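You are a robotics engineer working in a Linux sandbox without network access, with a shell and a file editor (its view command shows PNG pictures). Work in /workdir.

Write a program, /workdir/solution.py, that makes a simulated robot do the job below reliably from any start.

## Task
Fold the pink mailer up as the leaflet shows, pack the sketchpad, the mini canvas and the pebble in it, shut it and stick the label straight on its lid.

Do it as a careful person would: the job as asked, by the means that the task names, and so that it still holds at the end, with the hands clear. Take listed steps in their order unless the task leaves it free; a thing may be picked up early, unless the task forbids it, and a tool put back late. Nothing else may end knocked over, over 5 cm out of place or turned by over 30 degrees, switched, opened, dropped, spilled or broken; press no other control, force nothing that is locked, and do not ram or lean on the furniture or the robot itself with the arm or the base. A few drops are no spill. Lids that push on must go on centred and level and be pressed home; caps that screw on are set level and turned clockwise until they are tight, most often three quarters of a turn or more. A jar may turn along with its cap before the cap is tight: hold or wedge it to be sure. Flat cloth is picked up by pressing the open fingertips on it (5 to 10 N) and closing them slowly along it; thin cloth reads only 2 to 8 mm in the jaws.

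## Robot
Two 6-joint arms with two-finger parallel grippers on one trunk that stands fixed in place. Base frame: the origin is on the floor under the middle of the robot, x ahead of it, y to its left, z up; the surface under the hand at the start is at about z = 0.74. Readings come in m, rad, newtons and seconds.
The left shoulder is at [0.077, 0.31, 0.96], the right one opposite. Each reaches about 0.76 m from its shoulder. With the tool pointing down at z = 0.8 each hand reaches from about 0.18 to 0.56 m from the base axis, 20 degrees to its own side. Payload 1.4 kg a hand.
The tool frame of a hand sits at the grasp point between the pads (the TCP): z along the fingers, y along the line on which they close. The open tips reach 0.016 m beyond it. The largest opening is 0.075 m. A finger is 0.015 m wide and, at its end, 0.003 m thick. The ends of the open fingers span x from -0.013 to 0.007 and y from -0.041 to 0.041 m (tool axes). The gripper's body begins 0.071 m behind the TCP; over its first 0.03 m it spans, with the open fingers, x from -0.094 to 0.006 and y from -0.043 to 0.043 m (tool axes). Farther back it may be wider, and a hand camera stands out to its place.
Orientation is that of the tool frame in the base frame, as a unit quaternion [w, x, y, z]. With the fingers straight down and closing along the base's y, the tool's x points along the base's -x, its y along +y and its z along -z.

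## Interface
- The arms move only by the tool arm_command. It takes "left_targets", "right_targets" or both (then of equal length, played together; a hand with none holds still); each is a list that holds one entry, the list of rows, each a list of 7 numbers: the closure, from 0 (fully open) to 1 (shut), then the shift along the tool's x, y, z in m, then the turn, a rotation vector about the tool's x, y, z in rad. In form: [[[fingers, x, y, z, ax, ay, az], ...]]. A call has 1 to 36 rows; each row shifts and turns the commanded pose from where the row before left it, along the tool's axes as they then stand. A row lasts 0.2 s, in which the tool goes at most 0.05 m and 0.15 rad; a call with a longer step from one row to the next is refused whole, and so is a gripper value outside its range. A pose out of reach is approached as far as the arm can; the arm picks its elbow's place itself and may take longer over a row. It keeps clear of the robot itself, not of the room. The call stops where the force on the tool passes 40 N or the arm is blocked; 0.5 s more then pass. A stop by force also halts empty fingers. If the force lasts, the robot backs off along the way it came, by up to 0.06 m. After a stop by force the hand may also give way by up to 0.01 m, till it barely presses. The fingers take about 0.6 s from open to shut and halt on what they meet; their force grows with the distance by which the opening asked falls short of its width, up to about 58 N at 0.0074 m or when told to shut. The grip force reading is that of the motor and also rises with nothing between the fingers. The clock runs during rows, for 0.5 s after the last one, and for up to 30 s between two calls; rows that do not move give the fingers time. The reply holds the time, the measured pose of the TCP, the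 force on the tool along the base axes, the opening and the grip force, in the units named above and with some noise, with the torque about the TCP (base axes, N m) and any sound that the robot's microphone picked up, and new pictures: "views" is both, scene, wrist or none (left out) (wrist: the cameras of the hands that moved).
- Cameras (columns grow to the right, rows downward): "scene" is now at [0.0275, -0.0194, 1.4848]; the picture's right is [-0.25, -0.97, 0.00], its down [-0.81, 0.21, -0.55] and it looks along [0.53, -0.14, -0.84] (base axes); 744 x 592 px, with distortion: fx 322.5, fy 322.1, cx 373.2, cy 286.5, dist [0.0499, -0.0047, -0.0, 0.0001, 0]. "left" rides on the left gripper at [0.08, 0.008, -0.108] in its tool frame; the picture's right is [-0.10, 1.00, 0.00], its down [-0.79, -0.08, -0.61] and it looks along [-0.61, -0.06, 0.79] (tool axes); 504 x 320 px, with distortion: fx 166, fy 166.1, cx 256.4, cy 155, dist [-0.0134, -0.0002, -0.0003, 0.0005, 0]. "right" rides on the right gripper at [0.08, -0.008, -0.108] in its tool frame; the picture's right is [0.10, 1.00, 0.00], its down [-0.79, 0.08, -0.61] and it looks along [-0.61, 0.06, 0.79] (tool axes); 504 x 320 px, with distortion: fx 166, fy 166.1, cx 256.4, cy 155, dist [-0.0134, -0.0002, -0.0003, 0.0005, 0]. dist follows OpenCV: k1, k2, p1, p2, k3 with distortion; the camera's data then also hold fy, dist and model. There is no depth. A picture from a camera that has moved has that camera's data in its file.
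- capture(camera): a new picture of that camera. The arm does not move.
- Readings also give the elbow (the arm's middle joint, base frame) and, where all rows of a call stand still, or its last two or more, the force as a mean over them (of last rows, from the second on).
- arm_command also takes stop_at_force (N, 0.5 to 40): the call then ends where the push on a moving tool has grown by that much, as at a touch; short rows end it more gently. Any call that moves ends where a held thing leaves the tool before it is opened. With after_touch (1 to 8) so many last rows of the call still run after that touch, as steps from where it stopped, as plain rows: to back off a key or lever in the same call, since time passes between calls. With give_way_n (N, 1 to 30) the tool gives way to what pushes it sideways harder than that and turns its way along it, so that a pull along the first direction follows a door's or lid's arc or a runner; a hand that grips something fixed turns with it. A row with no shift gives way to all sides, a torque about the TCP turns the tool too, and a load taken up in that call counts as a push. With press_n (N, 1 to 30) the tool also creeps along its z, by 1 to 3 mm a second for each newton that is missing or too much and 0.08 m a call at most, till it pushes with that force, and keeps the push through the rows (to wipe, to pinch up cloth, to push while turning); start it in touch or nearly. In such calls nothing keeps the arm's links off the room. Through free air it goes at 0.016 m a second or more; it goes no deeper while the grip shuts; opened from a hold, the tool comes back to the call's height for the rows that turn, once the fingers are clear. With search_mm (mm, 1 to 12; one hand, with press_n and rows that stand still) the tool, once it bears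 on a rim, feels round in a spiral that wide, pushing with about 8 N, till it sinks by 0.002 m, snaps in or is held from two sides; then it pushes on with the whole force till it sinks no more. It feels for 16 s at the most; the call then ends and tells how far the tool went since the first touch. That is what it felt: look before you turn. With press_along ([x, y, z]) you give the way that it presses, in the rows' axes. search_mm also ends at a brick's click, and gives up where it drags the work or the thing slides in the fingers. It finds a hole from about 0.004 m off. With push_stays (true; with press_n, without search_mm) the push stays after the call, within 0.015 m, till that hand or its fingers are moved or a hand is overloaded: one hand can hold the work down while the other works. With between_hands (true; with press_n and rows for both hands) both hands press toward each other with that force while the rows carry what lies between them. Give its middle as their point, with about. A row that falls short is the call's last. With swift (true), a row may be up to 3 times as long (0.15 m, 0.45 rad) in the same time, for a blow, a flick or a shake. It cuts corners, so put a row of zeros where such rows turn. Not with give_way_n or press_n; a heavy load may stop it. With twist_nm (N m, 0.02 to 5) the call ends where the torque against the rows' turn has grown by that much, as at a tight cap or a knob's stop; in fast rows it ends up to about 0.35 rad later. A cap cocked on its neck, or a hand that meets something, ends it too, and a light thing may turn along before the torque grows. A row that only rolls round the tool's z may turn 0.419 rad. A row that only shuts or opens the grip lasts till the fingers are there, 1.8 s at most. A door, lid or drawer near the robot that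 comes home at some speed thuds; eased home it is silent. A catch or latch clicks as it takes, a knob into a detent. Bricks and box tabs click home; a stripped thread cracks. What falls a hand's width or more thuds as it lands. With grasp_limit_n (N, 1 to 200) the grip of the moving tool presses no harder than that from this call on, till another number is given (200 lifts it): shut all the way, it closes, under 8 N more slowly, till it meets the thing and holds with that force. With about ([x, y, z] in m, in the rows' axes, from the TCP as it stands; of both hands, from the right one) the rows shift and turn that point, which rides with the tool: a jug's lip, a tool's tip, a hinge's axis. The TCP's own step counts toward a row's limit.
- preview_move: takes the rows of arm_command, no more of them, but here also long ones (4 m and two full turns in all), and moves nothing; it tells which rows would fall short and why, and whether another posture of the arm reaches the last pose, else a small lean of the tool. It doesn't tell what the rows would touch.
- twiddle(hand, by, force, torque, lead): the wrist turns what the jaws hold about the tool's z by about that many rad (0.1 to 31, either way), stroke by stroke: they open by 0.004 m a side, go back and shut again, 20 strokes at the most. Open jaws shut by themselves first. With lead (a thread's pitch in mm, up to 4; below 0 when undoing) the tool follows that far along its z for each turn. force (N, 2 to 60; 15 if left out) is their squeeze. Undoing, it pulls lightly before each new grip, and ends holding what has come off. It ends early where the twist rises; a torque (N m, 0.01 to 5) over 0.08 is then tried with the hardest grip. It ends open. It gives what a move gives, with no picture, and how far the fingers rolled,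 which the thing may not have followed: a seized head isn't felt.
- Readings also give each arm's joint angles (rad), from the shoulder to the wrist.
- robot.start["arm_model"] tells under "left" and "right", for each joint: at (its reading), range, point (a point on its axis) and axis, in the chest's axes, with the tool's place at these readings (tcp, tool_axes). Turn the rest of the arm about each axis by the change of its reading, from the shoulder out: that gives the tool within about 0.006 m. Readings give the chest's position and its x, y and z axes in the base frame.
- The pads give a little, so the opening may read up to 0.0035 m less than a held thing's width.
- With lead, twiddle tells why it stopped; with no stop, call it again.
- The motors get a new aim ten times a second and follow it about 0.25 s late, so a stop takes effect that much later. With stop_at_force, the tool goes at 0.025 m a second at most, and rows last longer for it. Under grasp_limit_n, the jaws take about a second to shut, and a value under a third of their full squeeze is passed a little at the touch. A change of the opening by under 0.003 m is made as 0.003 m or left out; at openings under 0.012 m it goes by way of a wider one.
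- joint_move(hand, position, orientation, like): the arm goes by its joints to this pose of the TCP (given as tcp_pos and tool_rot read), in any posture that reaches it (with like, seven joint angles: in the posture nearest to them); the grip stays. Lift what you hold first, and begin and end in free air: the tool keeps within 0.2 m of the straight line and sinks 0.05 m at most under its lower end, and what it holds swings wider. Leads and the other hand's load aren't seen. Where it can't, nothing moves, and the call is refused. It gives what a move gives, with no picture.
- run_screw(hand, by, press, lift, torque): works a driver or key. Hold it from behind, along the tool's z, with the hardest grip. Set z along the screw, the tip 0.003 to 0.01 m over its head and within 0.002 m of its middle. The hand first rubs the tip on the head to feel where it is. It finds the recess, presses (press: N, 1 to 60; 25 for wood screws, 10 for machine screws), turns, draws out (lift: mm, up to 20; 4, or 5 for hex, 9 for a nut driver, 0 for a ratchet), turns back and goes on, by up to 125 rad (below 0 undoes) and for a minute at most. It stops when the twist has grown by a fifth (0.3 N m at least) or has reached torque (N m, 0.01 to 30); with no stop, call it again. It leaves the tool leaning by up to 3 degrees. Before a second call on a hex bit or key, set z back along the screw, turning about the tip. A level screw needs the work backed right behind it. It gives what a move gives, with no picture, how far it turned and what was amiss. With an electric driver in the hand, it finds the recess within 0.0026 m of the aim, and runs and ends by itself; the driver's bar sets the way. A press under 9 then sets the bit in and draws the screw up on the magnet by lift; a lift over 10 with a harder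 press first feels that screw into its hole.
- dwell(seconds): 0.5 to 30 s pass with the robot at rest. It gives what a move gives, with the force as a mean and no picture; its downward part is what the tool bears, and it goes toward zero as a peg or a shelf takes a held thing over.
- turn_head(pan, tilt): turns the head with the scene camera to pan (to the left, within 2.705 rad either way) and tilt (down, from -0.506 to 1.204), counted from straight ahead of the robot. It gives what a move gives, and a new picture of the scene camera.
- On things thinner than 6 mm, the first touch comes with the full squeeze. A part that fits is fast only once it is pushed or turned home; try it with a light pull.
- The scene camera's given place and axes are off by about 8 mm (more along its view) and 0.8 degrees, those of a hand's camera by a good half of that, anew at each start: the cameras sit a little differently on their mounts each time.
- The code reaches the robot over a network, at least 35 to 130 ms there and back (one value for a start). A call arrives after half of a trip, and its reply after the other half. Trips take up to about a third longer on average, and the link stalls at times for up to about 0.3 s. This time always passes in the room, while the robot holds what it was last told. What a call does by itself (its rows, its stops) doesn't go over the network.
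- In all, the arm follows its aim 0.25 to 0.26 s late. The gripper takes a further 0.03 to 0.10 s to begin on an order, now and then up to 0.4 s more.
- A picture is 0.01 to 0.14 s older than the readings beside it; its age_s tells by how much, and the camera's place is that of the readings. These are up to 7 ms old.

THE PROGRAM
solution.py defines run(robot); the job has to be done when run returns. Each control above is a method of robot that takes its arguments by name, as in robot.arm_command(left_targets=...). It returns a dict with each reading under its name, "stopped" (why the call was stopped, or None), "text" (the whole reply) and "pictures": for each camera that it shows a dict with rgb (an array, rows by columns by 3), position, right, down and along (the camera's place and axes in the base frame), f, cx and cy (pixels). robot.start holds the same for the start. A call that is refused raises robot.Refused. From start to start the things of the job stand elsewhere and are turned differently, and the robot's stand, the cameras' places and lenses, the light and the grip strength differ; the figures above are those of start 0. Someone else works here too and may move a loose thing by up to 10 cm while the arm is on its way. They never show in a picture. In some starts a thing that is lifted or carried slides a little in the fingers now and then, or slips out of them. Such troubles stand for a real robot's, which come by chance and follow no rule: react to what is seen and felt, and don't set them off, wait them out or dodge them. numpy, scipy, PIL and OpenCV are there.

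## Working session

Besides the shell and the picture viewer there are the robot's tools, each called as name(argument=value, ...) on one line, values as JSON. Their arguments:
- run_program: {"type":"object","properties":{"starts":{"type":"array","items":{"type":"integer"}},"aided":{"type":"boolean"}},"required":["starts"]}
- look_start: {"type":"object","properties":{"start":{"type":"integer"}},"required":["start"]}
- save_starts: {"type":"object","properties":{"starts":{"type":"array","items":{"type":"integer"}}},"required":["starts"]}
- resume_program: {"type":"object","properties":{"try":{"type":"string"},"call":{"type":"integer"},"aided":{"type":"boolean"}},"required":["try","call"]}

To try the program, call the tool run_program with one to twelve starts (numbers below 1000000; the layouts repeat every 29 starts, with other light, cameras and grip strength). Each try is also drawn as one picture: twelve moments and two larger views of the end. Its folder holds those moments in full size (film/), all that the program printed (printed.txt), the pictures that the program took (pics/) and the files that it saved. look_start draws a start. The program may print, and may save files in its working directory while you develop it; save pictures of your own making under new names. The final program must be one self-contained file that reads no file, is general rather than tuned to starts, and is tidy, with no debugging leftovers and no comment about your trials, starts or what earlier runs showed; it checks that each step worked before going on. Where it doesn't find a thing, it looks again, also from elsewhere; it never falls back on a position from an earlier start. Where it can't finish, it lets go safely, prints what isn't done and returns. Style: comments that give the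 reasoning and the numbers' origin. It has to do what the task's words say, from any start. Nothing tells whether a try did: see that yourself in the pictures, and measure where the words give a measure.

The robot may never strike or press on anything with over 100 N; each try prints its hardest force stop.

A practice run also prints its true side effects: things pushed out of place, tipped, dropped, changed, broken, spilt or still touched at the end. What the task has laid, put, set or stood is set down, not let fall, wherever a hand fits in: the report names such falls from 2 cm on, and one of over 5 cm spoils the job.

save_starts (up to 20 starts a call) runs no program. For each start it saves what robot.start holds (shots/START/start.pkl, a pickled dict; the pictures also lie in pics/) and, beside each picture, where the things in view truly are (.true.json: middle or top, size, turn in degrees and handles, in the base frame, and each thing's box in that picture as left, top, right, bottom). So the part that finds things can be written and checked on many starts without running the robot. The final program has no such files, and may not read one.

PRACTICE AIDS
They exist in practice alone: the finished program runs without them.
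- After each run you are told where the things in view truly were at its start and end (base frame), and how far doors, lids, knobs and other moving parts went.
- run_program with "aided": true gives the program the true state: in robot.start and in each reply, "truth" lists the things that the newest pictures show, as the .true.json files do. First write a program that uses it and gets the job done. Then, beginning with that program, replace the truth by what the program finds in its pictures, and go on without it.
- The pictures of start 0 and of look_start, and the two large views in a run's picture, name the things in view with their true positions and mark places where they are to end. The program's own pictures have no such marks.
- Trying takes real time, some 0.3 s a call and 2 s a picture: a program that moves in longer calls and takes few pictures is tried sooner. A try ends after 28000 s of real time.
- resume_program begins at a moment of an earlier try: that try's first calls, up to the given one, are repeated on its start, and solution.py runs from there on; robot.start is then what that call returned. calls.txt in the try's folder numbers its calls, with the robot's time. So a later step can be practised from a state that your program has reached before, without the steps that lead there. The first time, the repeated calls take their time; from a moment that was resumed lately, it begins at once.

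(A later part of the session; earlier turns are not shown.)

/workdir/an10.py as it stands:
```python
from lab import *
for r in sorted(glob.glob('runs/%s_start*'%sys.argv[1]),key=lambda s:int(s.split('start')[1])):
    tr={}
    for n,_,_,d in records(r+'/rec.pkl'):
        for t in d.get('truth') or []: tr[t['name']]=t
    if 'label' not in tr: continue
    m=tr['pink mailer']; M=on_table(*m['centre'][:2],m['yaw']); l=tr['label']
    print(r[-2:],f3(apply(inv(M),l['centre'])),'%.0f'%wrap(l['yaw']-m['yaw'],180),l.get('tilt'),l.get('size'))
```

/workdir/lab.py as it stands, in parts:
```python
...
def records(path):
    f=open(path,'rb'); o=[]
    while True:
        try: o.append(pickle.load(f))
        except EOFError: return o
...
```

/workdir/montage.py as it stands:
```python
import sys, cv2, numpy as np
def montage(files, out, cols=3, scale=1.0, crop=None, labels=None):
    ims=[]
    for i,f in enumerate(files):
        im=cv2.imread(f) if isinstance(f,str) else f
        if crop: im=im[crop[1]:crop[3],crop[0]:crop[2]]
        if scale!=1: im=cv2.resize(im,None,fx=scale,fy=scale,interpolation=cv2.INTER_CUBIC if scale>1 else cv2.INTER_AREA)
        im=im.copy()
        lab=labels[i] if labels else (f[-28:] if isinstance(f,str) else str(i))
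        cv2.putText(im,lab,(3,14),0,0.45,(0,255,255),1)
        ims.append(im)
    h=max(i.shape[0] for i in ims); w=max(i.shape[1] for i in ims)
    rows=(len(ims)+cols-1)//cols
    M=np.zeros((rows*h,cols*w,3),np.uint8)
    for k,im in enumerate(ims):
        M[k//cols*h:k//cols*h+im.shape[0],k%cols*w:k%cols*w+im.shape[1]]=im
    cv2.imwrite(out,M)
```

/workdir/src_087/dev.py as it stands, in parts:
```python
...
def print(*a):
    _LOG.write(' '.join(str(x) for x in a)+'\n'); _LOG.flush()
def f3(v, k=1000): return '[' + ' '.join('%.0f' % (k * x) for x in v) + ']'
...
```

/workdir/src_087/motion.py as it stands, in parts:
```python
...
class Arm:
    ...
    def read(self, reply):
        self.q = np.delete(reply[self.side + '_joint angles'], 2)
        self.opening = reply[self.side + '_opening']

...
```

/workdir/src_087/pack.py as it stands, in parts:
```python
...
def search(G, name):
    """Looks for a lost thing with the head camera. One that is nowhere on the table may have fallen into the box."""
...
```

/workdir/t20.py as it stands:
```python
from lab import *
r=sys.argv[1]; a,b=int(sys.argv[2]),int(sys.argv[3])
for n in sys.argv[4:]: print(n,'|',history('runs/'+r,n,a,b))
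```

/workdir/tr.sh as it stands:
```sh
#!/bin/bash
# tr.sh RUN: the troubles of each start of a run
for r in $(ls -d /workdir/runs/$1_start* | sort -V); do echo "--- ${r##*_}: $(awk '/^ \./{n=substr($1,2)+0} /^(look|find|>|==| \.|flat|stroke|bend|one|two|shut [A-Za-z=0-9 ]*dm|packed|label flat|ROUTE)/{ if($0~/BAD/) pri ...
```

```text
truly, at the end (base frame, m): label middle [0.39, -0.13, 0.804], turned 93.0 degrees; pink mailer right wall top middle [0.39, -0.2, 0.804], turned to 90.8 degrees (shut 90.0, open 0.0); pink mailer right outer wall middle [0.39, -0.203, 0.773], turned to 89.6 degrees (shut 90.0, open 0.0); pink mailer right inner wall middle [0.39, -0.196, 0.773], turned to 88.5 degrees (shut 90.0, open 0.0); pink mailer right lid wing middle [0.391, -0.191, 0.779], turned to 90.0 degrees (shut 90.0, open 0.0); folded white t-shirt middle [0.487, -0.719, 0.771], turned -89.0 degrees; folded teal t-shirt middle [0.497, -0.715, 0.75], turned -91.0 degrees; pink mailer front wall middle [0.328, -0.111, 0.773], turned to 89.3 degrees (shut 90.0, open 0.0); pink mailer lid middle [0.388, -0.109, 0.802], turned to 91.4 degrees (shut 90.0, open 0.0)
truly, parts that move: pink mailer front wall turns from 90 (shut) to 0 (open) degrees: 0 at the start, -1.5 to 92.3 on the way, 89.3 at the end; pink mailer left front ear turns from 90 (shut) to 0 (open) degrees: -0 at the start, -0 to 167.5 on the way, 90 at the end; pink mailer right front ear turns from 90 (shut) to 0 (open) degrees: -0 at the start, -0 to 165.9 on the way, 89.5 at the end; pink mailer left outer wall turns from 90 (shut) to 0 (open) degrees: -0 at the start, -0.4 to 90.4 on the way, 89.6 at the end; pink mailer left wall top turns from 90 (shut) to 0 (open) degrees: 0 at the start, -0.8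 to 99 on the way, 88.1 at the end; pink mailer left inner wall turns from 90 (shut) to 0 (open) degrees: 0 at the start, -0.7 to 106.2 on the way, 91.2 at the end; pink mailer right outer wall turns from 90 (shut) to 0 (open) degrees: -0 at the start, -0.2 to 90.3 on the way, 89.6 at the end; pink mailer right wall top turns from 90 (shut) to 0 (open) degrees: 0 at the start, -0.4 to 107.5 on the way, 90.8 at the end

start 73: the program ran to its end; ended at 1097 s after 535 calls; force stops 0; side effects: none; picture: runs/087_start73/film.png
truly, at the start (base frame, m): pink mailer middle [0.407, -0.386, 0.741], turned -49.0 degrees; sketchpad middle [0.383, -0.055, 0.754], turned 70.0 degrees; pink mailer inside top [0.41, -0.383, 0.743], turned -49.0 degrees; mini canvas middle [0.37, 0.035, 0.754], turned -14.0 degrees; pebble middle [0.446, 0.011, 0.755], turned 162.0 degrees; label middle [0.449, 0.147, 0.821], turned -18.0 degrees; pink mailer left wall top middle [0.301, -0.266, 0.741], turned to 0.0 degrees (shut 90.0, open 0.0); pink mailer left inner wall middle [0.278, -0.24, 0.741], turned to 0.0 degrees (shut 90.0, open 0.0); pink mailer left outer wall middle [0.324, -0.292, 0.741], turned to -0.0 degrees (shut 90.0, open 0.0); pink mailer left front ear middle [0.263, -0.358, 0.741], turned to -0.0 degrees (shut 90.0, open 0.0); pink mailer left back ear middle [0.397, -0.24, 0.741], turned to 0.0 degrees (shut 90.0, open 0.0); small grey board middle [0.427, 0.08, 0.743], turned -18.0 degrees; pink mailer front wall middle [0.339, -0.446, 0.741], turned to 0.0 degrees (shut 90.0, open 0.0); pink mailer back wall middle [0.475, -0.326, 0.741], turned to -0.0 degrees (shut 90.0, open 0.0); pink mailer left lid wing middle [0.472, -0.188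, 0.741], turned to 0.0 degrees (shut 90.0, open 0.0); label feeder middle [0.461, 0.186, 0.783], turned -18.0 degrees
truly, at the end (base frame, m): pink mailer middle [0.41, -0.26, 0.741], turned -84.0 degrees; sketchpad middle [0.418, -0.226, 0.751], turned 99.0 degrees; pink mailer inside top [0.414, -0.26, 0.743], turned -84.0 degrees; mini canvas middle [0.446, -0.289, 0.751], turned 6.0 degrees; pebble middle [0.398, -0.295, 0.757], turned -165.0 degrees; label middle [0.449, 0.147, 0.821], turned -18.0 degrees; pink mailer right wall top middle [0.42, -0.35, 0.804], turned to 92.4 degrees (shut 90.0, open 0.0); pink mailer right lid wing middle [0.478, -0.358, 0.863], turned to -0.5 degrees (shut 90.0, open 0.0); pink mailer right outer wall middle [0.42, -0.353, 0.773], turned to 89.6 degrees (shut 90.0, open 0.0); pink mailer right inner wall middle [0.419, -0.346, 0.773], turned to 87.0 degrees (shut 90.0, open 0.0); pink mailer tuck flap middle [0.445, -0.256, 0.938], turned to 46.8 degrees (shut 90.0, open 0.0); pink mailer front wall middle [0.351, -0.267, 0.773], turned to 89.7 degrees (shut 90.0, open 0.0); pink mailer lid middle [0.467, -0.254, 0.862], turned to 0.5 degrees (shut 90.0, open 0.0); folded white t-shirt middle [0.387, -0.77, 0.771], turned -89.0 degrees; pink mailer back wall middle [0.468, -0.254, 0.773], turned to 90.7 degrees (shut 90.0, open 0.0); folded teal t-shirt middle [0.397, -0.766, 0.75], turned -91.0 degrees
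truly, parts that move: pink mailer left wall top turns from 90 (shut) to 0 (open) degrees: 0 at the start, -0.4 to 100.4 on the way, 85.3 at the end; pink mailer left inner wall turns from 90 (shut) to 0 (open) degrees: 0 at the start, 0 to 108.1 on the way, 94 at the end; pink mailer left outer wall turns from 90 (shut) to 0 (open) degrees: -0 at the start, -0.1 to 90.4 on the way, 89.6 at the end; pink mailer left front ear turns from 90 (shut) to 0 (open) degrees: -0 at the start, -0 to 165.9 on the way, 89.5 at the end; pink mailer left back ear turns from 90 (shut) to 0 (open) degrees: 0 at the start, 0 to 168.1 on the way, 89.5 at the end; pink mailer front wall turns from 90 (shut) to 0 (open) degrees: 0 at the start, -0.1 to 92.3 on the way, 89.7 at the end; pink mailer back wall turns from 90 (shut) to 0 (open) degrees: -0 at the start, -0.1 to 90.7 on the way, 90.7 at the end; pink mailer left lid wing turns from 90 (shut) to 0 (open) degrees: 0 at the start, -11 to 9 on the way, 7.9 at the end

start 58: the program ran to its end; ended at 1150 s after 547 calls; force stops 0; side effects: none; picture: runs/087_start58/film.png
truly, at the start (base frame, m): pink mailer middle [0.41, -0.206, 0.741], turned -80.0 degrees; sketchpad middle [0.33, 0.119, 0.754], turned 3.0 degrees; pink mailer inside top [0.414, -0.205, 0.743], turned -80.0 degrees; mini canvas middle [0.408, 0.166, 0.754], turned -81.0 degrees; pebble middle [0.415, 0.086, 0.755], turned 95.0 degrees; label middle [0.542, 0.138, 0.821], turned -85.0 degrees; pink mailer left front ear middle [0.302, -0.106, 0.741], turned to -0.0 degrees (shut 90.0, open 0.0); pink mailer front wall middle [0.321, -0.221, 0.741], turned to 0.0 degrees (shut 90.0, open 0.0); pink mailer left outer wall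 middle [0.389, -0.082, 0.741], turned to -0.0 degrees (shut 90.0, open 0.0); pink mailer left wall top middle [0.383, -0.048, 0.741], turned to 0.0 degrees (shut 90.0, open 0.0); pink mailer left inner wall middle [0.377, -0.014, 0.741], turned to 0.0 degrees (shut 90.0, open 0.0); pink mailer left back ear middle [0.478, -0.076, 0.741], turned to 0.0 degrees (shut 90.0, open 0.0); pink mailer right front ear middle [0.342, -0.335, 0.741], turned to -0.0 degrees (shut 90.0, open 0.0); pink mailer back wall middle [0.499, -0.19, 0.741], turned to -0.0 degrees (shut 90.0, open 0.0); pink mailer right outer wall middle [0.431, -0.329, 0.741], turned to -0.0 degrees (shut 90.0, open 0.0); pink mailer right wall top middle [0.437, -0.363, 0.741], turned to 0.0 degrees (shut 90.0, open 0.0)
truly, at the end (base frame, m): label middle [0.372, -0.117, 0.804], turned -112.0 degrees; folded white t-shirt middle [0.387, -0.72, 0.771], turned -89.0 degrees; folded teal t-shirt middle [0.397, -0.716, 0.75], turned -91.0 degrees; pink mailer right wall top middle [0.345, -0.178, 0.804], turned to 90.5 degrees (shut 90.0, open 0.0); pink mailer right outer wall middle [0.344, -0.181, 0.773], turned to 89.6 degrees (shut 90.0, open 0.0); pink mailer right inner wall middle [0.346, -0.175, 0.773], turned to 88.9 degrees (shut 90.0, open 0.0); pink mailer right lid wing middle [0.349, -0.17, 0.779], turned to 91.1 degrees (shut 90.0, open 0.0)
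truly, parts that move: pink mailer left front ear turns from 90 (shut) to 0 (open) degrees: -0 at the start, -0 to 166.7 on the way, 90 at the end; pink mailer front wall turns from 90 (shut) to 0 (open) degrees: 0 at the start, 0 to 90.2 on the way, 89.4 at the end; pink mailer left outer wall turns from 90 (shut) to 0 (open) degrees: -0 at the start, -0.1 to 90.4 on the way, 89.6 at the end; pink mailer left wall top turns from 90 (shut) to 0 (open) degrees: 0 at the start, -0.4 to 103.5 on the way, 89 at the end; pink mailer left inner wall turns from 90 (shut) to 0 (open) degrees: 0 at the start, 0 to 108 on the way, 90.3 at the end; pink mailer left back ear turns from 90 (shut) to 0 (open) degrees: 0 at the start, 0 to 167.6 on the way, 89.5 at the end; pink mailer right front ear turns from 90 (shut) to 0 (open) degrees: -0 at the start, -0 to 167.6 on the way, 89.5 at the end; pink mailer back wall turns from 90 (shut) to 0 (open) degrees: -0 at the start, -0.4 to 92.3 on the way, 90.8 at the end

start 61: the program ran to its end; ended at 799 s after 428 calls; force stops 1, the hardest at 40 N; side effects: none; picture: runs/087_start61/film.png
truly, at the start (base frame, m): pink mailer middle [0.343, -0.19, 0.741], turned -92.0 degrees; sketchpad middle [0.576, 0.102, 0.754], turned 171.0 degrees; pink mailer inside top [0.347, -0.19, 0.743], turned -92.0 degrees; mini canvas middle [0.49, 0.072, 0.754], turned 87.0 degrees; pebble middle [0.5, 0.152, 0.755], turned -97.0 degrees; label middle [0.365, 0.128, 0.821], turned 83.0 degrees; pink mailer back wall middle [0.433, -0.193, 0.741], turned to -0.0 degrees (shut 90.0, open 0.0); pink mailer front wall middle [0.253, -0.186, 0.741], turned to 0.0 degrees (shut 90.0, open 0.0); pink mailer right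 outer wall middle [0.338, -0.315, 0.741], turned to -0.0 degrees (shut 90.0, open 0.0); pink mailer left outer wall middle [0.347, -0.065, 0.741], turned to -0.0 degrees (shut 90.0, open 0.0); pink mailer right back ear middle [0.428, -0.309, 0.741], turned to 0.0 degrees (shut 90.0, open 0.0); pink mailer right front ear middle [0.249, -0.303, 0.741], turned to -0.0 degrees (shut 90.0, open 0.0); pink mailer left back ear middle [0.436, -0.077, 0.741], turned to 0.0 degrees (shut 90.0, open 0.0); pink mailer left front ear middle [0.258, -0.07, 0.741], turned to -0.0 degrees (shut 90.0, open 0.0); pink mailer right wall top middle [0.337, -0.35, 0.741], turned to 0.0 degrees (shut 90.0, open 0.0); pink mailer left wall top middle [0.349, -0.03, 0.741], turned to 0.0 degrees (shut 90.0, open 0.0)
truly, at the end (base frame, m): pink mailer middle [0.425, -0.131, 0.741], turned -90.0 degrees; sketchpad middle [0.576, 0.102, 0.754], turned 171.0 degrees; pink mailer inside top [0.429, -0.131, 0.743], turned -90.0 degrees; mini canvas middle [0.49, 0.072, 0.754], turned 87.0 degrees; pebble middle [0.5, 0.152, 0.755], turned -97.0 degrees; label middle [0.365, 0.128, 0.821], turned 83.0 degrees; folded white t-shirt middle [0.337, -0.72, 0.771], turned -89.0 degrees; folded teal t-shirt middle [0.347, -0.716, 0.75], turned -91.0 degrees; pink mailer right wall top middle [0.426, -0.221, 0.804], turned to 93.6 degrees (shut 90.0, open 0.0); pink mailer right front ear middle [0.393, -0.221, 0.772], turned to 89.5 degrees (shut 90.0, open 0.0); pink mailer right lid wing middle [0.486, -0.236, 0.863], turned to 0.1 degrees (shut 90.0, open 0.0); pink mailer right outer wall middle [0.426, -0.225, 0.773], turned to 89.6 degrees (shut 90.0, open 0.0); pink mailer right inner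 wall middle [0.426, -0.217, 0.773], turned to 85.7 degrees (shut 90.0, open 0.0); pink mailer right back ear middle [0.459, -0.221, 0.772], turned to 89.5 degrees (shut 90.0, open 0.0); label feeder middle [0.325, 0.133, 0.783], turned 83.0 degrees; pink mailer front wall middle [0.366, -0.131, 0.773], turned to 89.4 degrees (shut 90.0, open 0.0)
truly, parts that move: pink mailer back wall turns from 90 (shut) to 0 (open) degrees: -0 at the start, -0.3 to 92.3 on the way, 89.4 at the end; pink mailer front wall turns from 90 (shut) to 0 (open) degrees: 0 at the start, -2.5 to 92.3 on the way, 89.4 at the end; pink mailer right outer wall turns from 90 (shut) to 0 (open) degrees: -0 at the start, -0.2 to 90.3 on the way, 89.6 at the end; pink mailer left outer wall turns from 90 (shut) to 0 (open) degrees: -0 at the start, -0.3 to 90.4 on the way, 89.6 at the end; pink mailer right back ear turns from 90 (shut) to 0 (open) degrees: 0 at the start, 0 to 166.1 on the way, 89.5 at the end; pink mailer right front ear turns from 90 (shut) to 0 (open) degrees: -0 at the start, -0 to 167.2 on the way, 89.5 at the end; pink mailer left back ear turns from 90 (shut) to 0 (open) degrees: 0 at the start, 0 to 164.7 on the way, 89.9 at the end; pink mailer left front ear turns from 90 (shut) to 0 (open) degrees: -0 at the start, -0 to 166.1 on the way, 89.5 at the end

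start 63: the program ran to its end; ended at 1028 s after 534 calls; force stops 0; side effects: none; picture: runs/087_start63/film.png
truly, at the start (base frame, m): pink mailer middle [0.395, -0.132, 0.741], turned -70.0 degrees; sketchpad middle [0.414, 0.235, 0.754], turned -14.0 degrees; pink mailer inside top [0.399, -0.13, 0.743], turned -70.0 degrees; mini canvas middle [0.503, 0.257, 0.754], turned -98.0 degrees; pebble middle [0.486, 0.179, 0.755], turned 78.0 degrees; label middle [0.622, 0.191, 0.821], turned -102.0 degrees; pink mailer front wall middle [0.311, -0.163, 0.741], turned to 0.0 degrees (shut 90.0, open 0.0); pink mailer left front ear middle [0.272, -0.053, 0.741], turned to -0.0 degrees (shut 90.0, open 0.0); pink mailer left outer wall middle [0.352, -0.014, 0.741], turned to -0.0 degrees (shut 90.0, open 0.0); pink mailer left wall top middle [0.341, 0.019, 0.741], turned to 0.0 degrees (shut 90.0, open 0.0); pink mailer left inner wall middle [0.329, 0.051, 0.741], turned to 0.0 degrees (shut 90.0, open 0.0); pink mailer back wall middle [0.481, -0.1, 0.741], turned to -0.0 degrees (shut 90.0, open 0.0); pink mailer right front ear middle [0.352, -0.271, 0.741], turned to -0.0 degrees (shut 90.0, open 0.0); pink mailer left back ear middle [0.439, 0.008, 0.741], turned to 0.0 degrees (shut 90.0, open 0.0); small grey board middle [0.553, 0.206, 0.743], turned -102.0 degrees; pink mailer right outer wall middle [0.438, -0.249, 0.741], turned to -0.0 degrees (shut 90.0, open 0.0)
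truly, at the end (base frame, m): label middle [0.374, -0.123, 0.804], turned -112.0 degrees; folded white t-shirt middle [0.437, -0.67, 0.771], turned -89.0 degrees; folded teal t-shirt middle [0.447, -0.665, 0.75], turned -91.0 degrees; pink mailer right wall top middle [0.353, -0.185, 0.805], turned to 89.8 degrees (shut 90.0, open 0.0); pink mailer right outer wall middle [0.351, -0.189, 0.773], turned to 89.6 degrees (shut 90.0, open 0.0); pink mailer right inner wall middle [0.354, -0.182, 0.774], turned to 89.5 degrees (shut 90.0, open 0.0)
truly, parts that move: pink mailer front wall turns from 90 (shut) to 0 (open) degrees: 0 at the start, -0.4 to 92.3 on the way, 89.4 at the end; pink mailer left front ear turns from 90 (shut) to 0 (open) degrees: -0 at the start, -0 to 166.9 on the way, 90 at the end; pink mailer left outer wall turns from 90 (shut) to 0 (open) degrees: -0 at the start, -0.2 to 90.4 on the way, 89.6 at the end; pink mailer left wall top turns from 90 (shut) to 0 (open) degrees: 0 at the start, -0.4 to 99.3 on the way, 85.6 at the end; pink mailer left inner wall turns from 90 (shut) to 0 (open) degrees: 0 at the start, 0 to 110.7 on the way, 93.7 at the end; pink mailer back wall turns from 90 (shut) to 0 (open) degrees: -0 at the start, -0.4 to 92.3 on the way, 90.8 at the end; pink mailer right front ear turns from 90 (shut) to 0 (open) degrees: -0 at the start, -0 to 166.3 on the way, 89.5 at the end; pink mailer left back ear turns from 90 (shut) to 0 (open) degrees: 0 at the start, 0 to 168.8 on the way, 89.5 at the end

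start 65: the program ran to its end; ended at 1293 s after 702 calls; force stops 1, the hardest at 40 N; side effects: none; picture: runs/087_start65/film.png
truly, at the start (base frame, m): pink mailer middle [0.429, -0.146, 0.741], turned -77.0 degrees; sketchpad middle [0.447, 0.382, 0.754], turned -40.0 degrees; pink mailer inside top [0.433, -0.145, 0.743], turned -77.0 degrees; mini canvas middle [0.537, 0.363, 0.754], turned -124.0 degrees; pebble middle [0.487, 0.3, 0.755], turned 52.0 degrees; label middle [0.614, 0.25, 0.821], turned -128.0 degrees; pink mailer left front ear middle [0.316, -0.053, 0.741], turned to -0.0 degrees (shut 90.0, open 0.0); pink mailer front wall middle [0.341, -0.166, 0.741], turned to 0.0 degrees (shut 90.0, open 0.0); pink mailer left outer wall middle [0.401, -0.025, 0.741], turned to -0.0 degrees (shut 90.0, open 0.0); pink mailer left wall top middle [0.394, 0.009, 0.741], turned to 0.0 degrees (shut 90.0, open 0.0); pink mailer left inner wall middle [0.386, 0.043, 0.741], turned to 0.0 degrees (shut 90.0, open 0.0); pink mailer left back ear middle [0.49, -0.013, 0.741], turned to 0.0 degrees (shut 90.0, open 0.0); pink mailer back wall middle [0.518, -0.126, 0.741], turned to -0.0 degrees (shut 90.0, open 0.0); pink mailer right front ear middle [0.368, -0.28, 0.741], turned to -0.0 degrees (shut 90.0, open 0.0); pink mailer right outer wall middle [0.457, -0.268, 0.741], turned to -0.0 degrees (shut 90.0, open 0.0); pink mailer right wall top middle [0.465, -0.302, 0.741], turned to 0.0 degrees (shut 90.0, open 0.0)
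truly, at the end (base frame, m): label middle [0.377, -0.119, 0.804], turned -111.0 degrees; folded white t-shirt middle [0.437, -0.57, 0.771], turned -89.0 degrees; folded teal t-shirt middle [0.447, -0.566, 0.75], turned -91.0 degrees; pink mailer right wall top middle [0.348, -0.183, 0.804], turned to 91.5 degrees (shut 90.0, open 0.0); pink mailer right outer wall middle [0.347, -0.186, 0.773], turned to 89.6 degrees (shut 90.0, open 0.0); pink mailer right inner wall middle [0.349, -0.18, 0.773], turned to 87.8 degrees (shut 90.0, open 0.0)
truly, parts that move: pink mailer left front ear turns from 90 (shut) to 0 (open) degrees: -0 at the start, -0 to 167.5 on the way, 90 at the end; pink mailer front wall turns from 90 (shut) to 0 (open) degrees: 0 at the start, -0.2 to 92.3 on the way, 89.4 at the end; pink mailer left outer wall turns from 90 (shut) to 0 (open) degrees: -0 at the start, -0.1 to 90.5 on the way, 89.6 at the end; pink mailer left wall top turns from 90 (shut) to 0 (open) degrees: 0 at the start, -0.6 to 107.1 on the way, 87 at the end; pink mailer left inner wall turns from 90 (shut) to 0 (open) degrees: 0 at the start, 0 to 123.5 on the way, 92.3 at the end; pink mailer left back ear turns from 90 (shut) to 0 (open) degrees: 0 at the start, 0 to 167.9 on the way, 89.5 at the end; pink mailer back wall turns from 90 (shut) to 0 (open) degrees: -0 at the start, -0.3 to 92.3 on the way, 90.8 at the end; pink mailer right front ear turns from 90 (shut) to 0 (open) degrees: -0 at the start, -0 to 167 on the way, 89.5 at the end
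```

```bash
cd /workdir; W=90 ./tr.sh 087; python3 an10.py 087
```

```text
--- start30: BAD@233; BAD@236; 236 locking the left side: the mailer is not as it was thought to be; 299 locking the left side: the walls have fallen back; 468 packing the mini canvas: stopped in row 4 (left hand): the held thing left the tool; the c; S(hold_there)@509; 674 the label is 3 mm from its place and turned by 1 degrees; 677 done; 
--- start39: 476 the label is 4 mm from its place and turned by 0 degrees; 479 done; 
--- start42: BAD@215; 215 locking the left side: the mailer is not as it was thought to be; 271 locking the left side: the finger has slipped off the front ear; 612 the label is 1 mm from its place and turned by 1 degrees; 615 done; 
--- start46: 236 not done: stuck at creasing the blank; 
--- start48: 212 locking the left side: the walls have fallen back; S(hold_there)@445; BAD@457; 457 folding the wings: the mailer is not as it was thought to be; 588 the label is 3 mm from its place and turned by -0 degrees; 591 done; 
--- start58: BAD@216; 216 locking the left side: the mailer is not as it was thought to be; 544 the label is 4 mm from its place and turned by 1 degrees; 547 done; 
--- start60: 192 locking the left side: stopped in row 4 (left hand): the arm was blocked; the commanded po; 219 DODGE 220; 246 locking the left side: out of reach; BAD@319; BAD@322; 322 locking the left side: the mailer is not as it was thought to be; 375 locking the left side: the finger has slipped off the front ear; 420 locking the left side: the ear is not in the jaws; 437 not done: stuck at locking the left side; 
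--- start61: 265 locking the right side: stopped in row 4 (right hand): the force on the tool passed its li; 427 not done: stuck at locking the right side; 
--- start62: S(close_at)@198; S(close_at)@198; S(bring_there)@198; S(bring_there)@198; S(roll_side)@256; 571 the label is 3 mm from its place and turned by 3 degrees; 574 done; 
--- start63: 352 packing the mini canvas: stopped in row 4 (left hand): the held thing left the tool; the c; 531 the label is 6 mm from its place and turned by 1 degrees; 534 done; 
--- start65: 50 creasing the blank: stopped in row 13 (right hand): the force on the tool passed its limit; 281 locking the left side: the walls have fallen back; BAD@320; 320 locking the left side: the mailer is not as it was thought to be; R-10@591; 699 the label is 4 mm from its place and turned by 2 degrees; 702 done; 
--- start73: BAD@448; 448 folding the wings: the mailer is not as it was thought to be; 534 not done: stuck at folding the wings; 
30 [22 -1 64] 0 2 [0.06, 0.085, 0.0]
39 [21 2 64] -1 2 [0.06, 0.085, 0.0]
42 [21 -0 64] 0 2 [0.06, 0.085, 0.0]
46 [-350 -30 81] 33 0 [0.06, 0.085, 0.0]
48 [20 -3 64] -2 2 [0.06, 0.085, 0.0]
58 [23 1 64] 1 2 [0.06, 0.085, 0.0]
60 [-271 -155 81] 30 0 [0.06, 0.085, 0.0]
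61 [-259 -60 81] -7 0 [0.06, 0.085, 0.0]
62 [21 2 64] 1 2 [0.06, 0.085, 0.0]
63 [24 -3 64] 0 2 [0.06, 0.085, 0.0]
65 [19 2 64] 1 2 [0.06, 0.085, 0.0]
73 [-401 81 81] 66 0 [0.06, 0.085, 0.0]
```

```bash
cd /workdir && cat lg.sh; grep -v "^ \." runs/087_start46/log.txt | cut -c1-150 | sed -n 18,75p
```

```text
#!/bin/bash
# lg.sh [N]: the newest run's log without the per-move lines; lg.sh A B: per-move lines of calls A..B
cd /workdir; r=${R:-$(ls -d runs/*|tail -1)}
if [ $# = 2 ]; then awk -v a=$1 -v b=$2 '/^ \./{n=substr($1,2)+0} n>=a&&n<=b' $r/log.txt | cut -c1-${W:-130}
else grep -v '^ \.' $r/log.txt | cut -c1-${W:-150} | tail -n ${1:-200}; fi
look29 r  181/28 dm[-7 0 0] d[1 -12 1] h[0 0 1]0.1 Li=16(18)
== creasing the blank | call 29 t 80 real 160 [335 -280 -104]
> raise_ear R 1 1 0 
look31 r  219/19 dm[-6 -2 0] d[1 -2 0] h[-0 0 -0]0.1 Rbe=1(0)
flat Rbe=165 dm[6 5 1] 
look42 r  206/17 dm[-7 -3 0] d[-0 5 1] h[-0 -0 0]0.0 Rbe=88(87)
== creasing the blank | call 42 t 114 real 214 [336 -277 -103]
> raise_ear R -1 1 0 
look44 r  216/20 dm[-7 -1 0] d[0 2 0] h[-0 -0 0]0.0 Lbe=-0(0)
flat Lbe=164 dm[5 -12 -0] 
look64 r  235/21 dm[-6 -1 0] d[-2 -15 -0] h[-0 0 0]0.1 Lbe=85(86)
== creasing the blank | call 64 t 174 real 311 [334 -290 -103]
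> bring_there (0.39 -0.28 -99) 
> drag R 1 1 -8 (0.39 -0.28 -99) 
look66 r  233/12 dm[-5 -3 0] d[1 -1 -0] h[-0 0 -0]0.1 back=-0(0) Rbe=86(87)
look71 r  226/20 dm[-4 -4 0] d[0 -4 -0] h[0 0 0]0.0 back=-0(-0) Rbe=86(87)
> raise_ear R 1 -1 8 
look73 r  254/21 dm[-8 -3 0] d[-4 1 0] h[-0 -0 0]0.2 Rfe=2(0)
flat Rfe=11 dm[22 8 -3] 
look84 r  248/15 dm[-8 -2 0] d[14 10 -4] h[-0 -0 0]0.1 Rfe=3(11)
== creasing the blank | call 84 t 216 real 380 [402 -274 -104]
> raise_ear R 1 -1 8 
look86 r  279/26 dm[-8 -1 0] d[-0 1 -0] h[0 -0 -0]0.1 Rfe=4(11)
flat Rfe=14 dm[15 4 -3] 
look97 r  262/13 dm[-8 -2 1] d[7 6 -4] h[-0 -0 0]0.0 Rfe=20(14)
== creasing the blank | call 97 t 248 real 434 [409 -267 -107]
> raise_ear R 1 -1 8 
look99 r  275/24 dm[-9 -3 1] d[-1 -1 0] h[-0 0 0]0.1 Rfe=20(14)
flat Rfe=14 dm[16 12 -2] 
look113 r  284/13 dm[-8 -2 1] d[8 13 -2] h[-0 -0 0]0.1 Rfe=22(14)
== creasing the blank | call 113 t 287 real 498 [416 -254 -109]
> raise_ear R -1 -1 0 
look115 r  249/50 dm[-7 -1 1] d[1 2 0] h[-0 -0 -1]0.2 Lfe=3(0) Rfe=22(14)
flat Lfe=11 Rfe=15 dm[6 -15 2] 
look126 r  273/60 dm[-7 1 1] d[-1 -16 3] h[0 0 -0]0.0 Lfe=1(11) Rfe=22(15)
== creasing the blank | call 126 t 320 real 543 [416 -269 -106]
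> raise_ear R 1 -1 8 
look128 r  281/39 dm[-8 -2 1] d[-1 -3 -0] h[-0 0 0]0.0 Lfe=2(11) Rfe=20(15)
flat Lfe=11 Rfe=15 dm[12 9 -3] 
look139 r  270/33 dm[-8 -3 1] d[5 11 -3] h[-0 -0 0]0.0 Lfe=2(11) Rfe=22(15)
== creasing the blank | call 139 t 352 real 596 [420 -261 -109]
> raise_ear R 1 -1 8 ease 0.60 a joint ends 
look141 r  281/33 dm[-8 -3 1] d[0 -0 -0] h[-0 0 0]0.0 Lfe=2(11) Rfe=21(15)
flat Lfe=11 Rfe=15 dm[13 9 -2] 
look152 r  280/28 dm[-8 -2 1] d[6 11 -2] h[-0 -0 0]0.0 Lfe=2(11) Rfe=19(15)
== creasing the blank | call 152 t 382 real 652 [425 -250 -111]
> raise_ear R 1 -1 0 ease 0.61 the trunk 
look154 r  318/21 dm[-7 -2 1] d[1 -1 -0] h[0 -0 -0]0.1 Lfe=2(11) Rfe=20(15)
flat Lfe=12 Rfe=15 dm[13 11 -2] 
look165 r  317/24 dm[-7 -2 1] d[6 13 -2] h[-0 -0 -0]0.0 Lfe=2(12) Rfe=22(16)
== creasing the blank | call 165 t 413 real 702 [432 -238 -113]
> raise_ear R -1 -1 0 
look167 r  270/30 dm[-7 1 1] d[0 3 0] h[-0 -0 -0]0.1 Lfe=2(12)
flat Lfe=11 Rfe=16 dm[5 -17 2] 
look178 r  248/26 dm[-6 1 0] d[-2 -18 3] h[0 0 0]0.0 Lfe=23(11)
== creasing the blank | call 178 t 446 real 749 [431 -253 -110]
> raise_ear R 1 -1 0 
look180 r  304/27 dm[-7 -3 0] d[-0 -4 -0] h[-0 0 -0]0.1 Lfe=23(11) Rfe=23(16)
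```

```bash
cd /workdir && R=runs/087_start46 W=150 ./lg.sh 72 84; R=runs/087_start46 W=150 ./lg.sh 30 42;  python3 t20.py 087_start46 72 84 "right front ear"; head -12 runs/087_start46/log.txt | cut -c1-160
```

```text
 .72 r [80 -85 78] e [-1 0 -1] [-0 0 0] F [-0 -0 0] g74.5/0 
look73 r  254/21 dm[-8 -3 0] d[-4 1 0] h[-0 -0 0]0.2 Rfe=2(0)
 .74 r [107 -80 -7] e [4 5 -10] [2 -1 1] F [0 0 12] g55.0/3 
 .75 r [91 -81 -7] e [4 4 -11] [1 -2 1] F [1 -1 12] g52.3/8 
 .76 r [92 -81 -0] e [5 4 -6] [1 -1 0] F [5 -2 12] g49.1/7 
 .77 r [81 -82 11] e [-0 3 -1] [0 0 0] F [0 -1 1] g74.9/0 
 .78 r [82 -81 -7] e [1 4 -11] [1 -1 -0] F [0 -1 13] g50.3/3 
 .79 r [73 -75 -21] e [-11 10 -27] [5 3 -2] F [3 -2 6] g0.0/38 
 .80 r [80 -83 13] e [-1 2 0] [0 0 0] F [1 -0 -0] g74.5/0 
 .81 r [33 -72 -5] e [-3 13 -12] [3 0 -0] F [0 1 12] g20.3/0 
flat Rfe=11 dm[22 8 -3] 
 .83 r [45 -83 79] e [0 2 -0] [-0 -0 0] F [-0 0 0] g74.9/0 
look84 r  248/15 dm[-8 -2 0] d[14 10 -4] h[-0 -0 0]0.1 Rfe=3(11)
== creasing the blank | call 84 t 216 real 380 [402 -274 -104]
> raise_ear R 1 -1 8 
 .30 r [83 84 77] e [2 -1 -1] [-0 -0 -0] F [0 0 -1] g74.9/0 
look31 r  219/19 dm[-6 -2 0] d[1 -2 0] h[-0 0 -0]0.1 Rbe=1(0)
 .32 r [107 84 -8] e [3 -1 -10] [-0 -1 0] F [0 0 13] g55.4/2 
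 .33 r [91 84 -7] e [4 -1 -10] [-0 -1 0] F [-0 -1 12] g52.6/6 
 .34 r [97 83 -2] e [10 -2 -7] [-0 -1 -1] F [6 -1 12] g49.9/8 
 .35 r [81 84 9] e [0 -1 -2] [-1 0 0] F [-1 -1 0] g74.5/0 
 .36 r [81 83 -7] e [0 -2 -10] [-0 -0 -0] F [0 1 16] g51.5/5 
 .37 r [76 85 -18] e [-8 -0 -24] [2 4 -3] F [1 -1 11] g8.6/0 
 .38 r [80 84 8] e [-1 -1 -3] [-0 -0 0] F [-0 0 -1] g74.9/0 
 .39 r [38 84 -4] e [2 -1 -10] [0 -0 -0] F [1 1 13] g21.1/0 
flat Rbe=165 dm[6 5 1] 
 .41 r [45 88 80] e [0 3 2] [-0 -0 -0] F [-1 -0 -1] g74.9/0 
look42 r  206/17 dm[-7 -3 0] d[-0 5 1] h[-0 -0 0]0.0 Rbe=88(87)
== creasing the blank | call 42 t 114 real 214 [336 -277 -103]
> raise_ear R -1 1 0 
right front ear | 72:0 76:62 77:28 78:-0 79:11
== looking round | call 0 t 0 real 0 [450 -150 -90]
 .1 l [-640 -223 230] e [0 -3 -0] [-1 0 0] F [0 -0 -0] g74.9/0 
 .3 r [340 -221 229] e [-0 -1 -1] [-0 0 0] F [1 1 0] g74.9/0 
look5 s  438/11 dm[-8 -2 -0] d[1 3 1] h[0 0 0]0.4 
> overview L 0.331 -0.122 25 
 .7 l [-143 -40 192] e [2 -1 2] [0 -0 -0] F [-1 -2 -1] g74.9/0 
look8 l  408/27 dm[-5 -2 0] d[3 1 1] h[-1 2 3]4.7 
> overview R 0.331 -0.322 0 
 .9 l [-710 -294 230] e [0 -0 0] [-0 0 0] F [-0 0 0] g74.9/0 
 .10 r [50 7 189] e [0 -3 -1] [-0 0 -0] F [0 1 0] g74.9/0 
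look11 r  332/16 dm[-7 -3 1] d[-2 -2 0] h[-1 1 6]5.6 
 .12 r [238 -45 232] e [2 0 2] [-0 -0 0] F [-0 2 -1] g74.9/0 
```

View /workdir/runs/087_start46/look073.jpg

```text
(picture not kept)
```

```bash
cd /workdir && for r in 086_start46 087_start39 087_start42 087_start65; do echo $r; awk '/^> raise_ear R 1 -1/{c++} c==1' runs/$r/log.txt | head -11 | cut -c1-100; done; python3 t20.py 087_start46 30 42 "right back ear";python3 t20.py 087_start46 86 126 "right front ear" "left front ear"; grep -n "^ .7[4-9]" -c runs/087_start46/log.txt; python3 - <<'E'
from lab import *
for n,c,k,d in records('runs/087_start46/rec.pkl'):
    if 72<=n<=83:
        t={t['name']:t for t in d.get('truth') or []}
        m=t.get('pink mailer')
        print(n,c,m and f3(m['centre']),m and m['yaw'],m and m['tilt'],f3(d['right_tcp_pos']) if 'right_tcp_pos' in d else '')
E
```

```text
086_start46
> raise_ear R 1 -1 0 
 .75 r [83 -88 76] e [2 -3 -2] [-0 -0 -0] F [1 2 -1] g74.9/0 
look76 r  327/19 dm[-6 -4 -0] d[-3 1 -0] h[0 0 0]0.4 Rfe=3(0)
 .77 r [108 -87 -8] e [4 -2 -10] [0 -1 0] F [2 -1 12] g55.0/2 
 .78 r [91 -88 -7] e [4 -3 -10] [0 -1 0] F [1 1 14] g50.7/10 
 .79 r [90 -88 0] e [3 -3 -6] [0 0 -1] F [5 -2 12] g49.9/7 
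 .80 r [83 -84 11] e [2 1 -0] [-0 0 -0] F [-1 0 0] g74.9/0 
 .81 r [81 -86 -7] e [-0 -1 -10] [0 -0 -0] F [-1 -0 9] g44.5/2 
 .82 r [75 -85 -19] e [-9 0 -24] [3 5 -3] F [4 -2 8] g0.0/9 
 .83 r [81 -86 10] e [-0 -1 -1] [-0 0 0] F [-1 -1 0] g74.5/0 
 .84 r [32 -86 -5] e [-4 -1 -11] [1 2 -1] F [2 0 9] g21.1/0 
087_start39
> raise_ear R 1 -1 0 
 .66 r [82 -85 77] e [1 -0 -1] [0 -0 0] F [-0 0 -1] g74.7/0 
look67 r  337/26 dm[-2 -1 -0] d[-2 -0 -0] h[0 -0 -0]0.1 Rfe=1(0)
 .68 r [108 -85 1] e [4 -0 -1] [-0 -1 1] F [2 -0 20] g55.8/9 
 .69 r [92 -85 2] e [5 0 -1] [0 -1 0] F [3 1 20] g55.8/9 
 .70 r [82 -84 -9] e [-5 1 -15] [2 2 -1] F [3 -1 8] g21.3/0 
 .71 r [81 -85 10] e [0 0 -1] [-0 0 0] F [0 -1 -0] g75.0/0 
 .72 r [84 -86 1] e [3 -1 -2] [0 -0 -0] F [3 -0 22] g62.7/12 
 .73 r [81 -85 0] e [-3 0 -5] [1 1 -0] F [2 -1 17] g50.4/10 
 .74 r [82 -85 10] e [1 0 -1] [0 0 0] F [0 -2 0] g75.0/0 
 .75 r [101 -84 4] e [20 1 1] [1 -4 1] F [5 -0 20] g55.5/5 
087_start42
> raise_ear R 1 -1 0 
 .45 r [82 -87 77] e [1 -2 -1] [0 -0 -0] F [0 2 0] g75.0/0 
look46 r  310/37 dm[-2 -2 0] d[-1 -1 0] h[0 -0 -0]0.2 Rfe=1(0)
 .47 r [107 -84 2] e [3 1 0] [0 -1 0] F [1 -0 20] g56.0/8 
 .48 r [91 -85 2] e [4 0 -1] [0 -1 0] F [1 -0 21] g56.0/8 
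 .49 r [89 -85 3] e [2 0 -2] [0 0 -0] F [3 -1 13] g50.3/10 
 .50 r [82 -85 12] e [1 0 1] [0 -0 -0] F [0 0 0] g74.7/0 
 .51 r [82 -86 3] e [1 -1 -0] [0 -0 0] F [1 -0 19] g57.2/6 
 .52 r [81 -85 2] e [-3 -0 -4] [0 1 -0] F [-2 -3 18] g43.5/9 
 .53 r [81 -85 12] e [0 0 1] [0 0 0] F [-1 -2 -1] g75.0/0 
 .54 r [96 -85 4] e [15 0 1] [1 -3 0] F [4 -1 19] g43.9/0 
087_start65
> raise_ear R 1 -1 0 
 .44 r [82 -86 78] e [1 -1 0] [-0 -0 0] F [-0 1 -1] g74.9/0 
look45 r  315/29 dm[-2 -2 0] d[-2 -0 0] h[0 -0 -1]0.2 Rfe=2(0)
 .46 r [107 -85 1] e [3 0 -1] [-0 -1 0] F [1 -2 18] g56.6/10 
 .47 r [90 -86 1] e [3 -1 -2] [0 -1 0] F [1 1 18] g56.2/10 
 .48 r [76 -84 -18] e [-11 1 -23] [2 4 -2] F [1 -0 9] g0.0/0 
 .49 r [82 -82 12] e [1 3 1] [0 -0 -0] F [-0 -1 0] g74.9/0 
 .50 r [112 -88 5] e [0 0 0] [0 0 0] F [-0 1 -1] g58.1/0 stops so far: 1, the hardest at 40 N stoppe
creasing the blank: stopped in row 13 (right hand): the force on the tool passed its limit at 40 N (
== looking round | call 50 t 142 real 261 [429 -154 -77]
 .51 r [113 -85 54] e [2 2 -1] [1 -0 -0] F [1 0 -1] g74.9/0 stops so far: 1, the hardest at 40 N
right back ear | 30:0 34:62 35:28 37:135 38:70 39:165 41:87
right front ear | 86:11 89:76 90:37 91:0 92:14 102:74 103:34 105:91 106:44 107:0 109:14
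left front ear | 86:0 118:60 119:27 120:0 121:9 123:11
6
72 arm_command [396 -281 742] -100.0 0 [291 -388 843]
73 capture [396 -281 742] -100.0 0 
74 arm_command [395 -284 742] -99.0 0 [290 -391 757]
75 arm_command [395 -285 742] -99.0 0 [290 -391 758]
76 arm_command [400 -282 742] -101.0 0 [298 -350 778]
77 arm_command [403 -279 742] -102.0 0 [289 -389 777]
78 arm_command [403 -280 742] -102.0 0 [292 -380 759]
79 arm_command [407 -278 742] -102.0 0 [305 -334 756]
80 arm_command [408 -278 742] -103.0 0 [289 -388 778]
81 arm_command [410 -276 742] -103.0 0 [314 -302 763]
82 capture [410 -276 742] -103.0 0 
83 arm_command [410 -272 742] -104.0 0 [294 -353 844]
```

```bash
cd /workdir && sed -n 195,233p src/sight.py; cat > an17.py <<'E'
from lab import *
for r in sorted(glob.glob('runs/%s_start*'%sys.argv[1]),key=lambda s:int(s.split('start')[1])):
    ms=list(records(r+'/marks.pkl')); m=ms[-1]
    L=open(r+'/log.txt').read().split('\n'); zs={'l':[],'r':[]}
    for i,l in enumerate(L):
        if l.startswith(('> raise_ear','> lift_flap')):
            k=[x for x in L[i+1:i+8] if x.startswith(' .') and re.search(r'g5\d\.\d/',x)]
            if k: zs[k[0].split()[1]].append(int(re.search(r'e \[\S+ \S+ (\S+)\]',k[0])[1]))
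    print(r[-2:],*['%s n%d %s sd%s z%s'%(a['side'][0],len(a['mount_errors']),f3(np.median(a['mount_errors'] or [np.zeros(3)],0)),f3(np.std(a['mount_errors'] or [np.zeros(3)],0)),zs[a['side'][0]][:4]) for a in m['arms']])
E
python3 an17.py 087; python3 an17.py 086
```

```text
    """
    x, lead = np.zeros(len(spread)), np.asarray(lead)
    for reach in reaches:
        uv, offsets = image(x), np.arange(-reach, reach + .05, .1)
        line = (uv + lead)[:, None] + offsets[:, None] * outward[:, None]
        fall = view.sample(picture, line - .7 * outward[:, None]) - view.sample(picture, line + .7 * outward[:, None])
        gap = offsets[fall.argmax(axis=1)]
        weight = (fall.max(axis=1) > 6) * view.holds(uv) / (1 + (2.5 * gap / reach) ** 2) ** 2
        J = np.column_stack([100 * ((image(x + .01 * d) - uv) * outward).sum(axis=1) for d in np.diag(spread)])
        x = x + spread * np.linalg.solve(J.T @ (weight[:, None] * J) + np.eye(len(x)), J.T @ (weight * (gap + outward @ lead)) - x / spread)
        lead = np.zeros(2)
    return x, (weight > .5).mean()


# A finger's last 20 mm as its camera sees it: x, distance from the pad's plane, z (mm), and the samples on each stretch.
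FINGER = np.array([(-20, .7, -1), (-4, .3, 14.5), (6.5, .25, 16), (6.5, 3.1, 16), (6.5, 6.8, -4)]) / 1000
FINGER_SAMPLES = (8, 5, 3, 10)


def mount_error(view, tool, opening):
    """The shift of a camera on its hand that lays the fingers' outline on its picture; None if that doesn't show well."""
    place, along = [], []
    for side in (-1, 1):
        points = FINGER * [1, side, 1] + [0, side * opening / 2, 0]
        for a, b, count in zip(points, points[1:], FINGER_SAMPLES):
            place += [a + u * (b - a) for u in (np.arange(count) + .5) / count]
            along += [side * unit(b - a)] * count
    place, along, to_camera = np.array(place), np.array(along), inv(view.pose) @ tool

    def image(shift):
        return view.pixels(apply(to_camera, place - shift))

    normal = normals(image(-.001 * along) - image(0))
    # A coarse search over shifts of the picture comes first, since the mount may be off by more than a fingertip's width.
    light, shifts = np.log(view.grey + 10), square_grid(10, .5).reshape(-1, 2)
    uv = image(0) + shifts[:, None]
    coarse = shifts[np.minimum(view.sample(light, uv + normal) - view.sample(light, uv - normal), .3).sum(axis=1).argmax()]
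    shift, share = snap(view, -view.grey, image, normal, np.full(3, .016), [2.5] * 4, coarse)
    return shift if share > .9 else None
30 l n5 [-6 -1 5] sd[0 0 0] z[] r n5 [4 2 -6] sd[0 0 0] z[-7, -1, -5, -4]
39 l n5 [2 5 5] sd[0 0 0] z[] r n5 [0 4 6] sd[0 0 0] z[-1, -2, -1, -2]
42 l n5 [1 4 0] sd[0 0 0] z[] r n5 [1 1 -0] sd[0 0 0] z[0, 0, -1, 0]
46 l n1 [2 -1 -1] sd[0 0 0] z[] r n0 [0 0 0] sd[0 0 0] z[-9, -9, -10, -11]
48 l n5 [-6 -2 10] sd[0 0 0] z[] r n5 [-3 6 7] sd[0 0 0] z[-3, -2, -3, -4]
58 l n5 [3 -1 -8] sd[0 0 0] z[] r n5 [6 -1 -9] sd[0 0 0] z[-2, -1, -3, -1]
60 l n5 [-0 -3 -5] sd[0 0 0] z[] r n5 [3 -1 1] sd[0 0 0] z[0, -1, -1, 0]
61 l n5 [3 5 -6] sd[0 0 1] z[] r n5 [5 2 -5] sd[0 0 0] z[-1, 0, -2, -1]
62 l n5 [-5 -0 8] sd[0 0 0] z[] r n5 [5 0 0] sd[0 0 0] z[-4, -5, -4, -1]
63 l n5 [2 3 -5] sd[0 0 1] z[] r n5 [-6 1 11] sd[0 0 0] z[-5, -5, -5, -2]
65 l n5 [5 -3 6] sd[0 0 0] z[] r n5 [1 2 6] sd[0 0 0] z[-2, -2, -4, -1]
73 l n5 [2 1 2] sd[0 0 0] z[] r n5 [-2 4 11] sd[0 0 0] z[-10, -2, -8, -2]
30 l n5 [-6 -1 5] sd[0 0 0] z[] r n5 [4 2 -6] sd[0 0 0] z[-7, -1, -5, -3]
39 l n5 [2 5 4] sd[0 0 1] z[] r n5 [0 4 6] sd[0 0 0] z[0, -2, 0, -2]
40 l n5 [-1 6 0] sd[0 0 0] z[] r n5 [1 4 2] sd[0 0 0] z[-1, 0, -3, -1]
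41 l n5 [1 -0 0] sd[0 0 0] z[] r n5 [-0 2 0] sd[0 0 0] z[-2, -1, -3, -2]
42 l n5 [1 4 1] sd[0 0 1] z[] r n5 [1 1 -0] sd[0 0 0] z[0, 0, -1, 0]
46 l n5 [3 -1 -2] sd[1 0 1] z[] r n5 [-5 2 10] sd[0 0 0] z[-9, -10, -10, -11]
47 l n4 [-5 0 2] sd[0 0 0] z[] r n5 [4 3 1] sd[0 0 0] z[-1, -1, -3, 0]
48 l n5 [-6 -2 10] sd[0 0 1] z[] r n5 [-3 6 7] sd[0 0 0] z[-4, -2, -3, -4]
60 l n5 [-0 -3 -5] sd[0 0 0] z[] r n5 [3 -1 1] sd[0 0 0] z[-1, -1, 0, 0]
62 l n5 [-5 -0 8] sd[0 0 0] z[] r n5 [5 0 0] sd[0 0 0] z[-4, -5, -3, -5]
64 l n5 [-1 0 0] sd[0 0 0] z[] r n5 [2 1 0] sd[0 0 0] z[-2, 1, -3, 0]
73 l n5 [2 1 2] sd[0 0 0] z[] r n5 [-2 4 11] sd[0 0 0] z[-4, -2, 0, -1]
```

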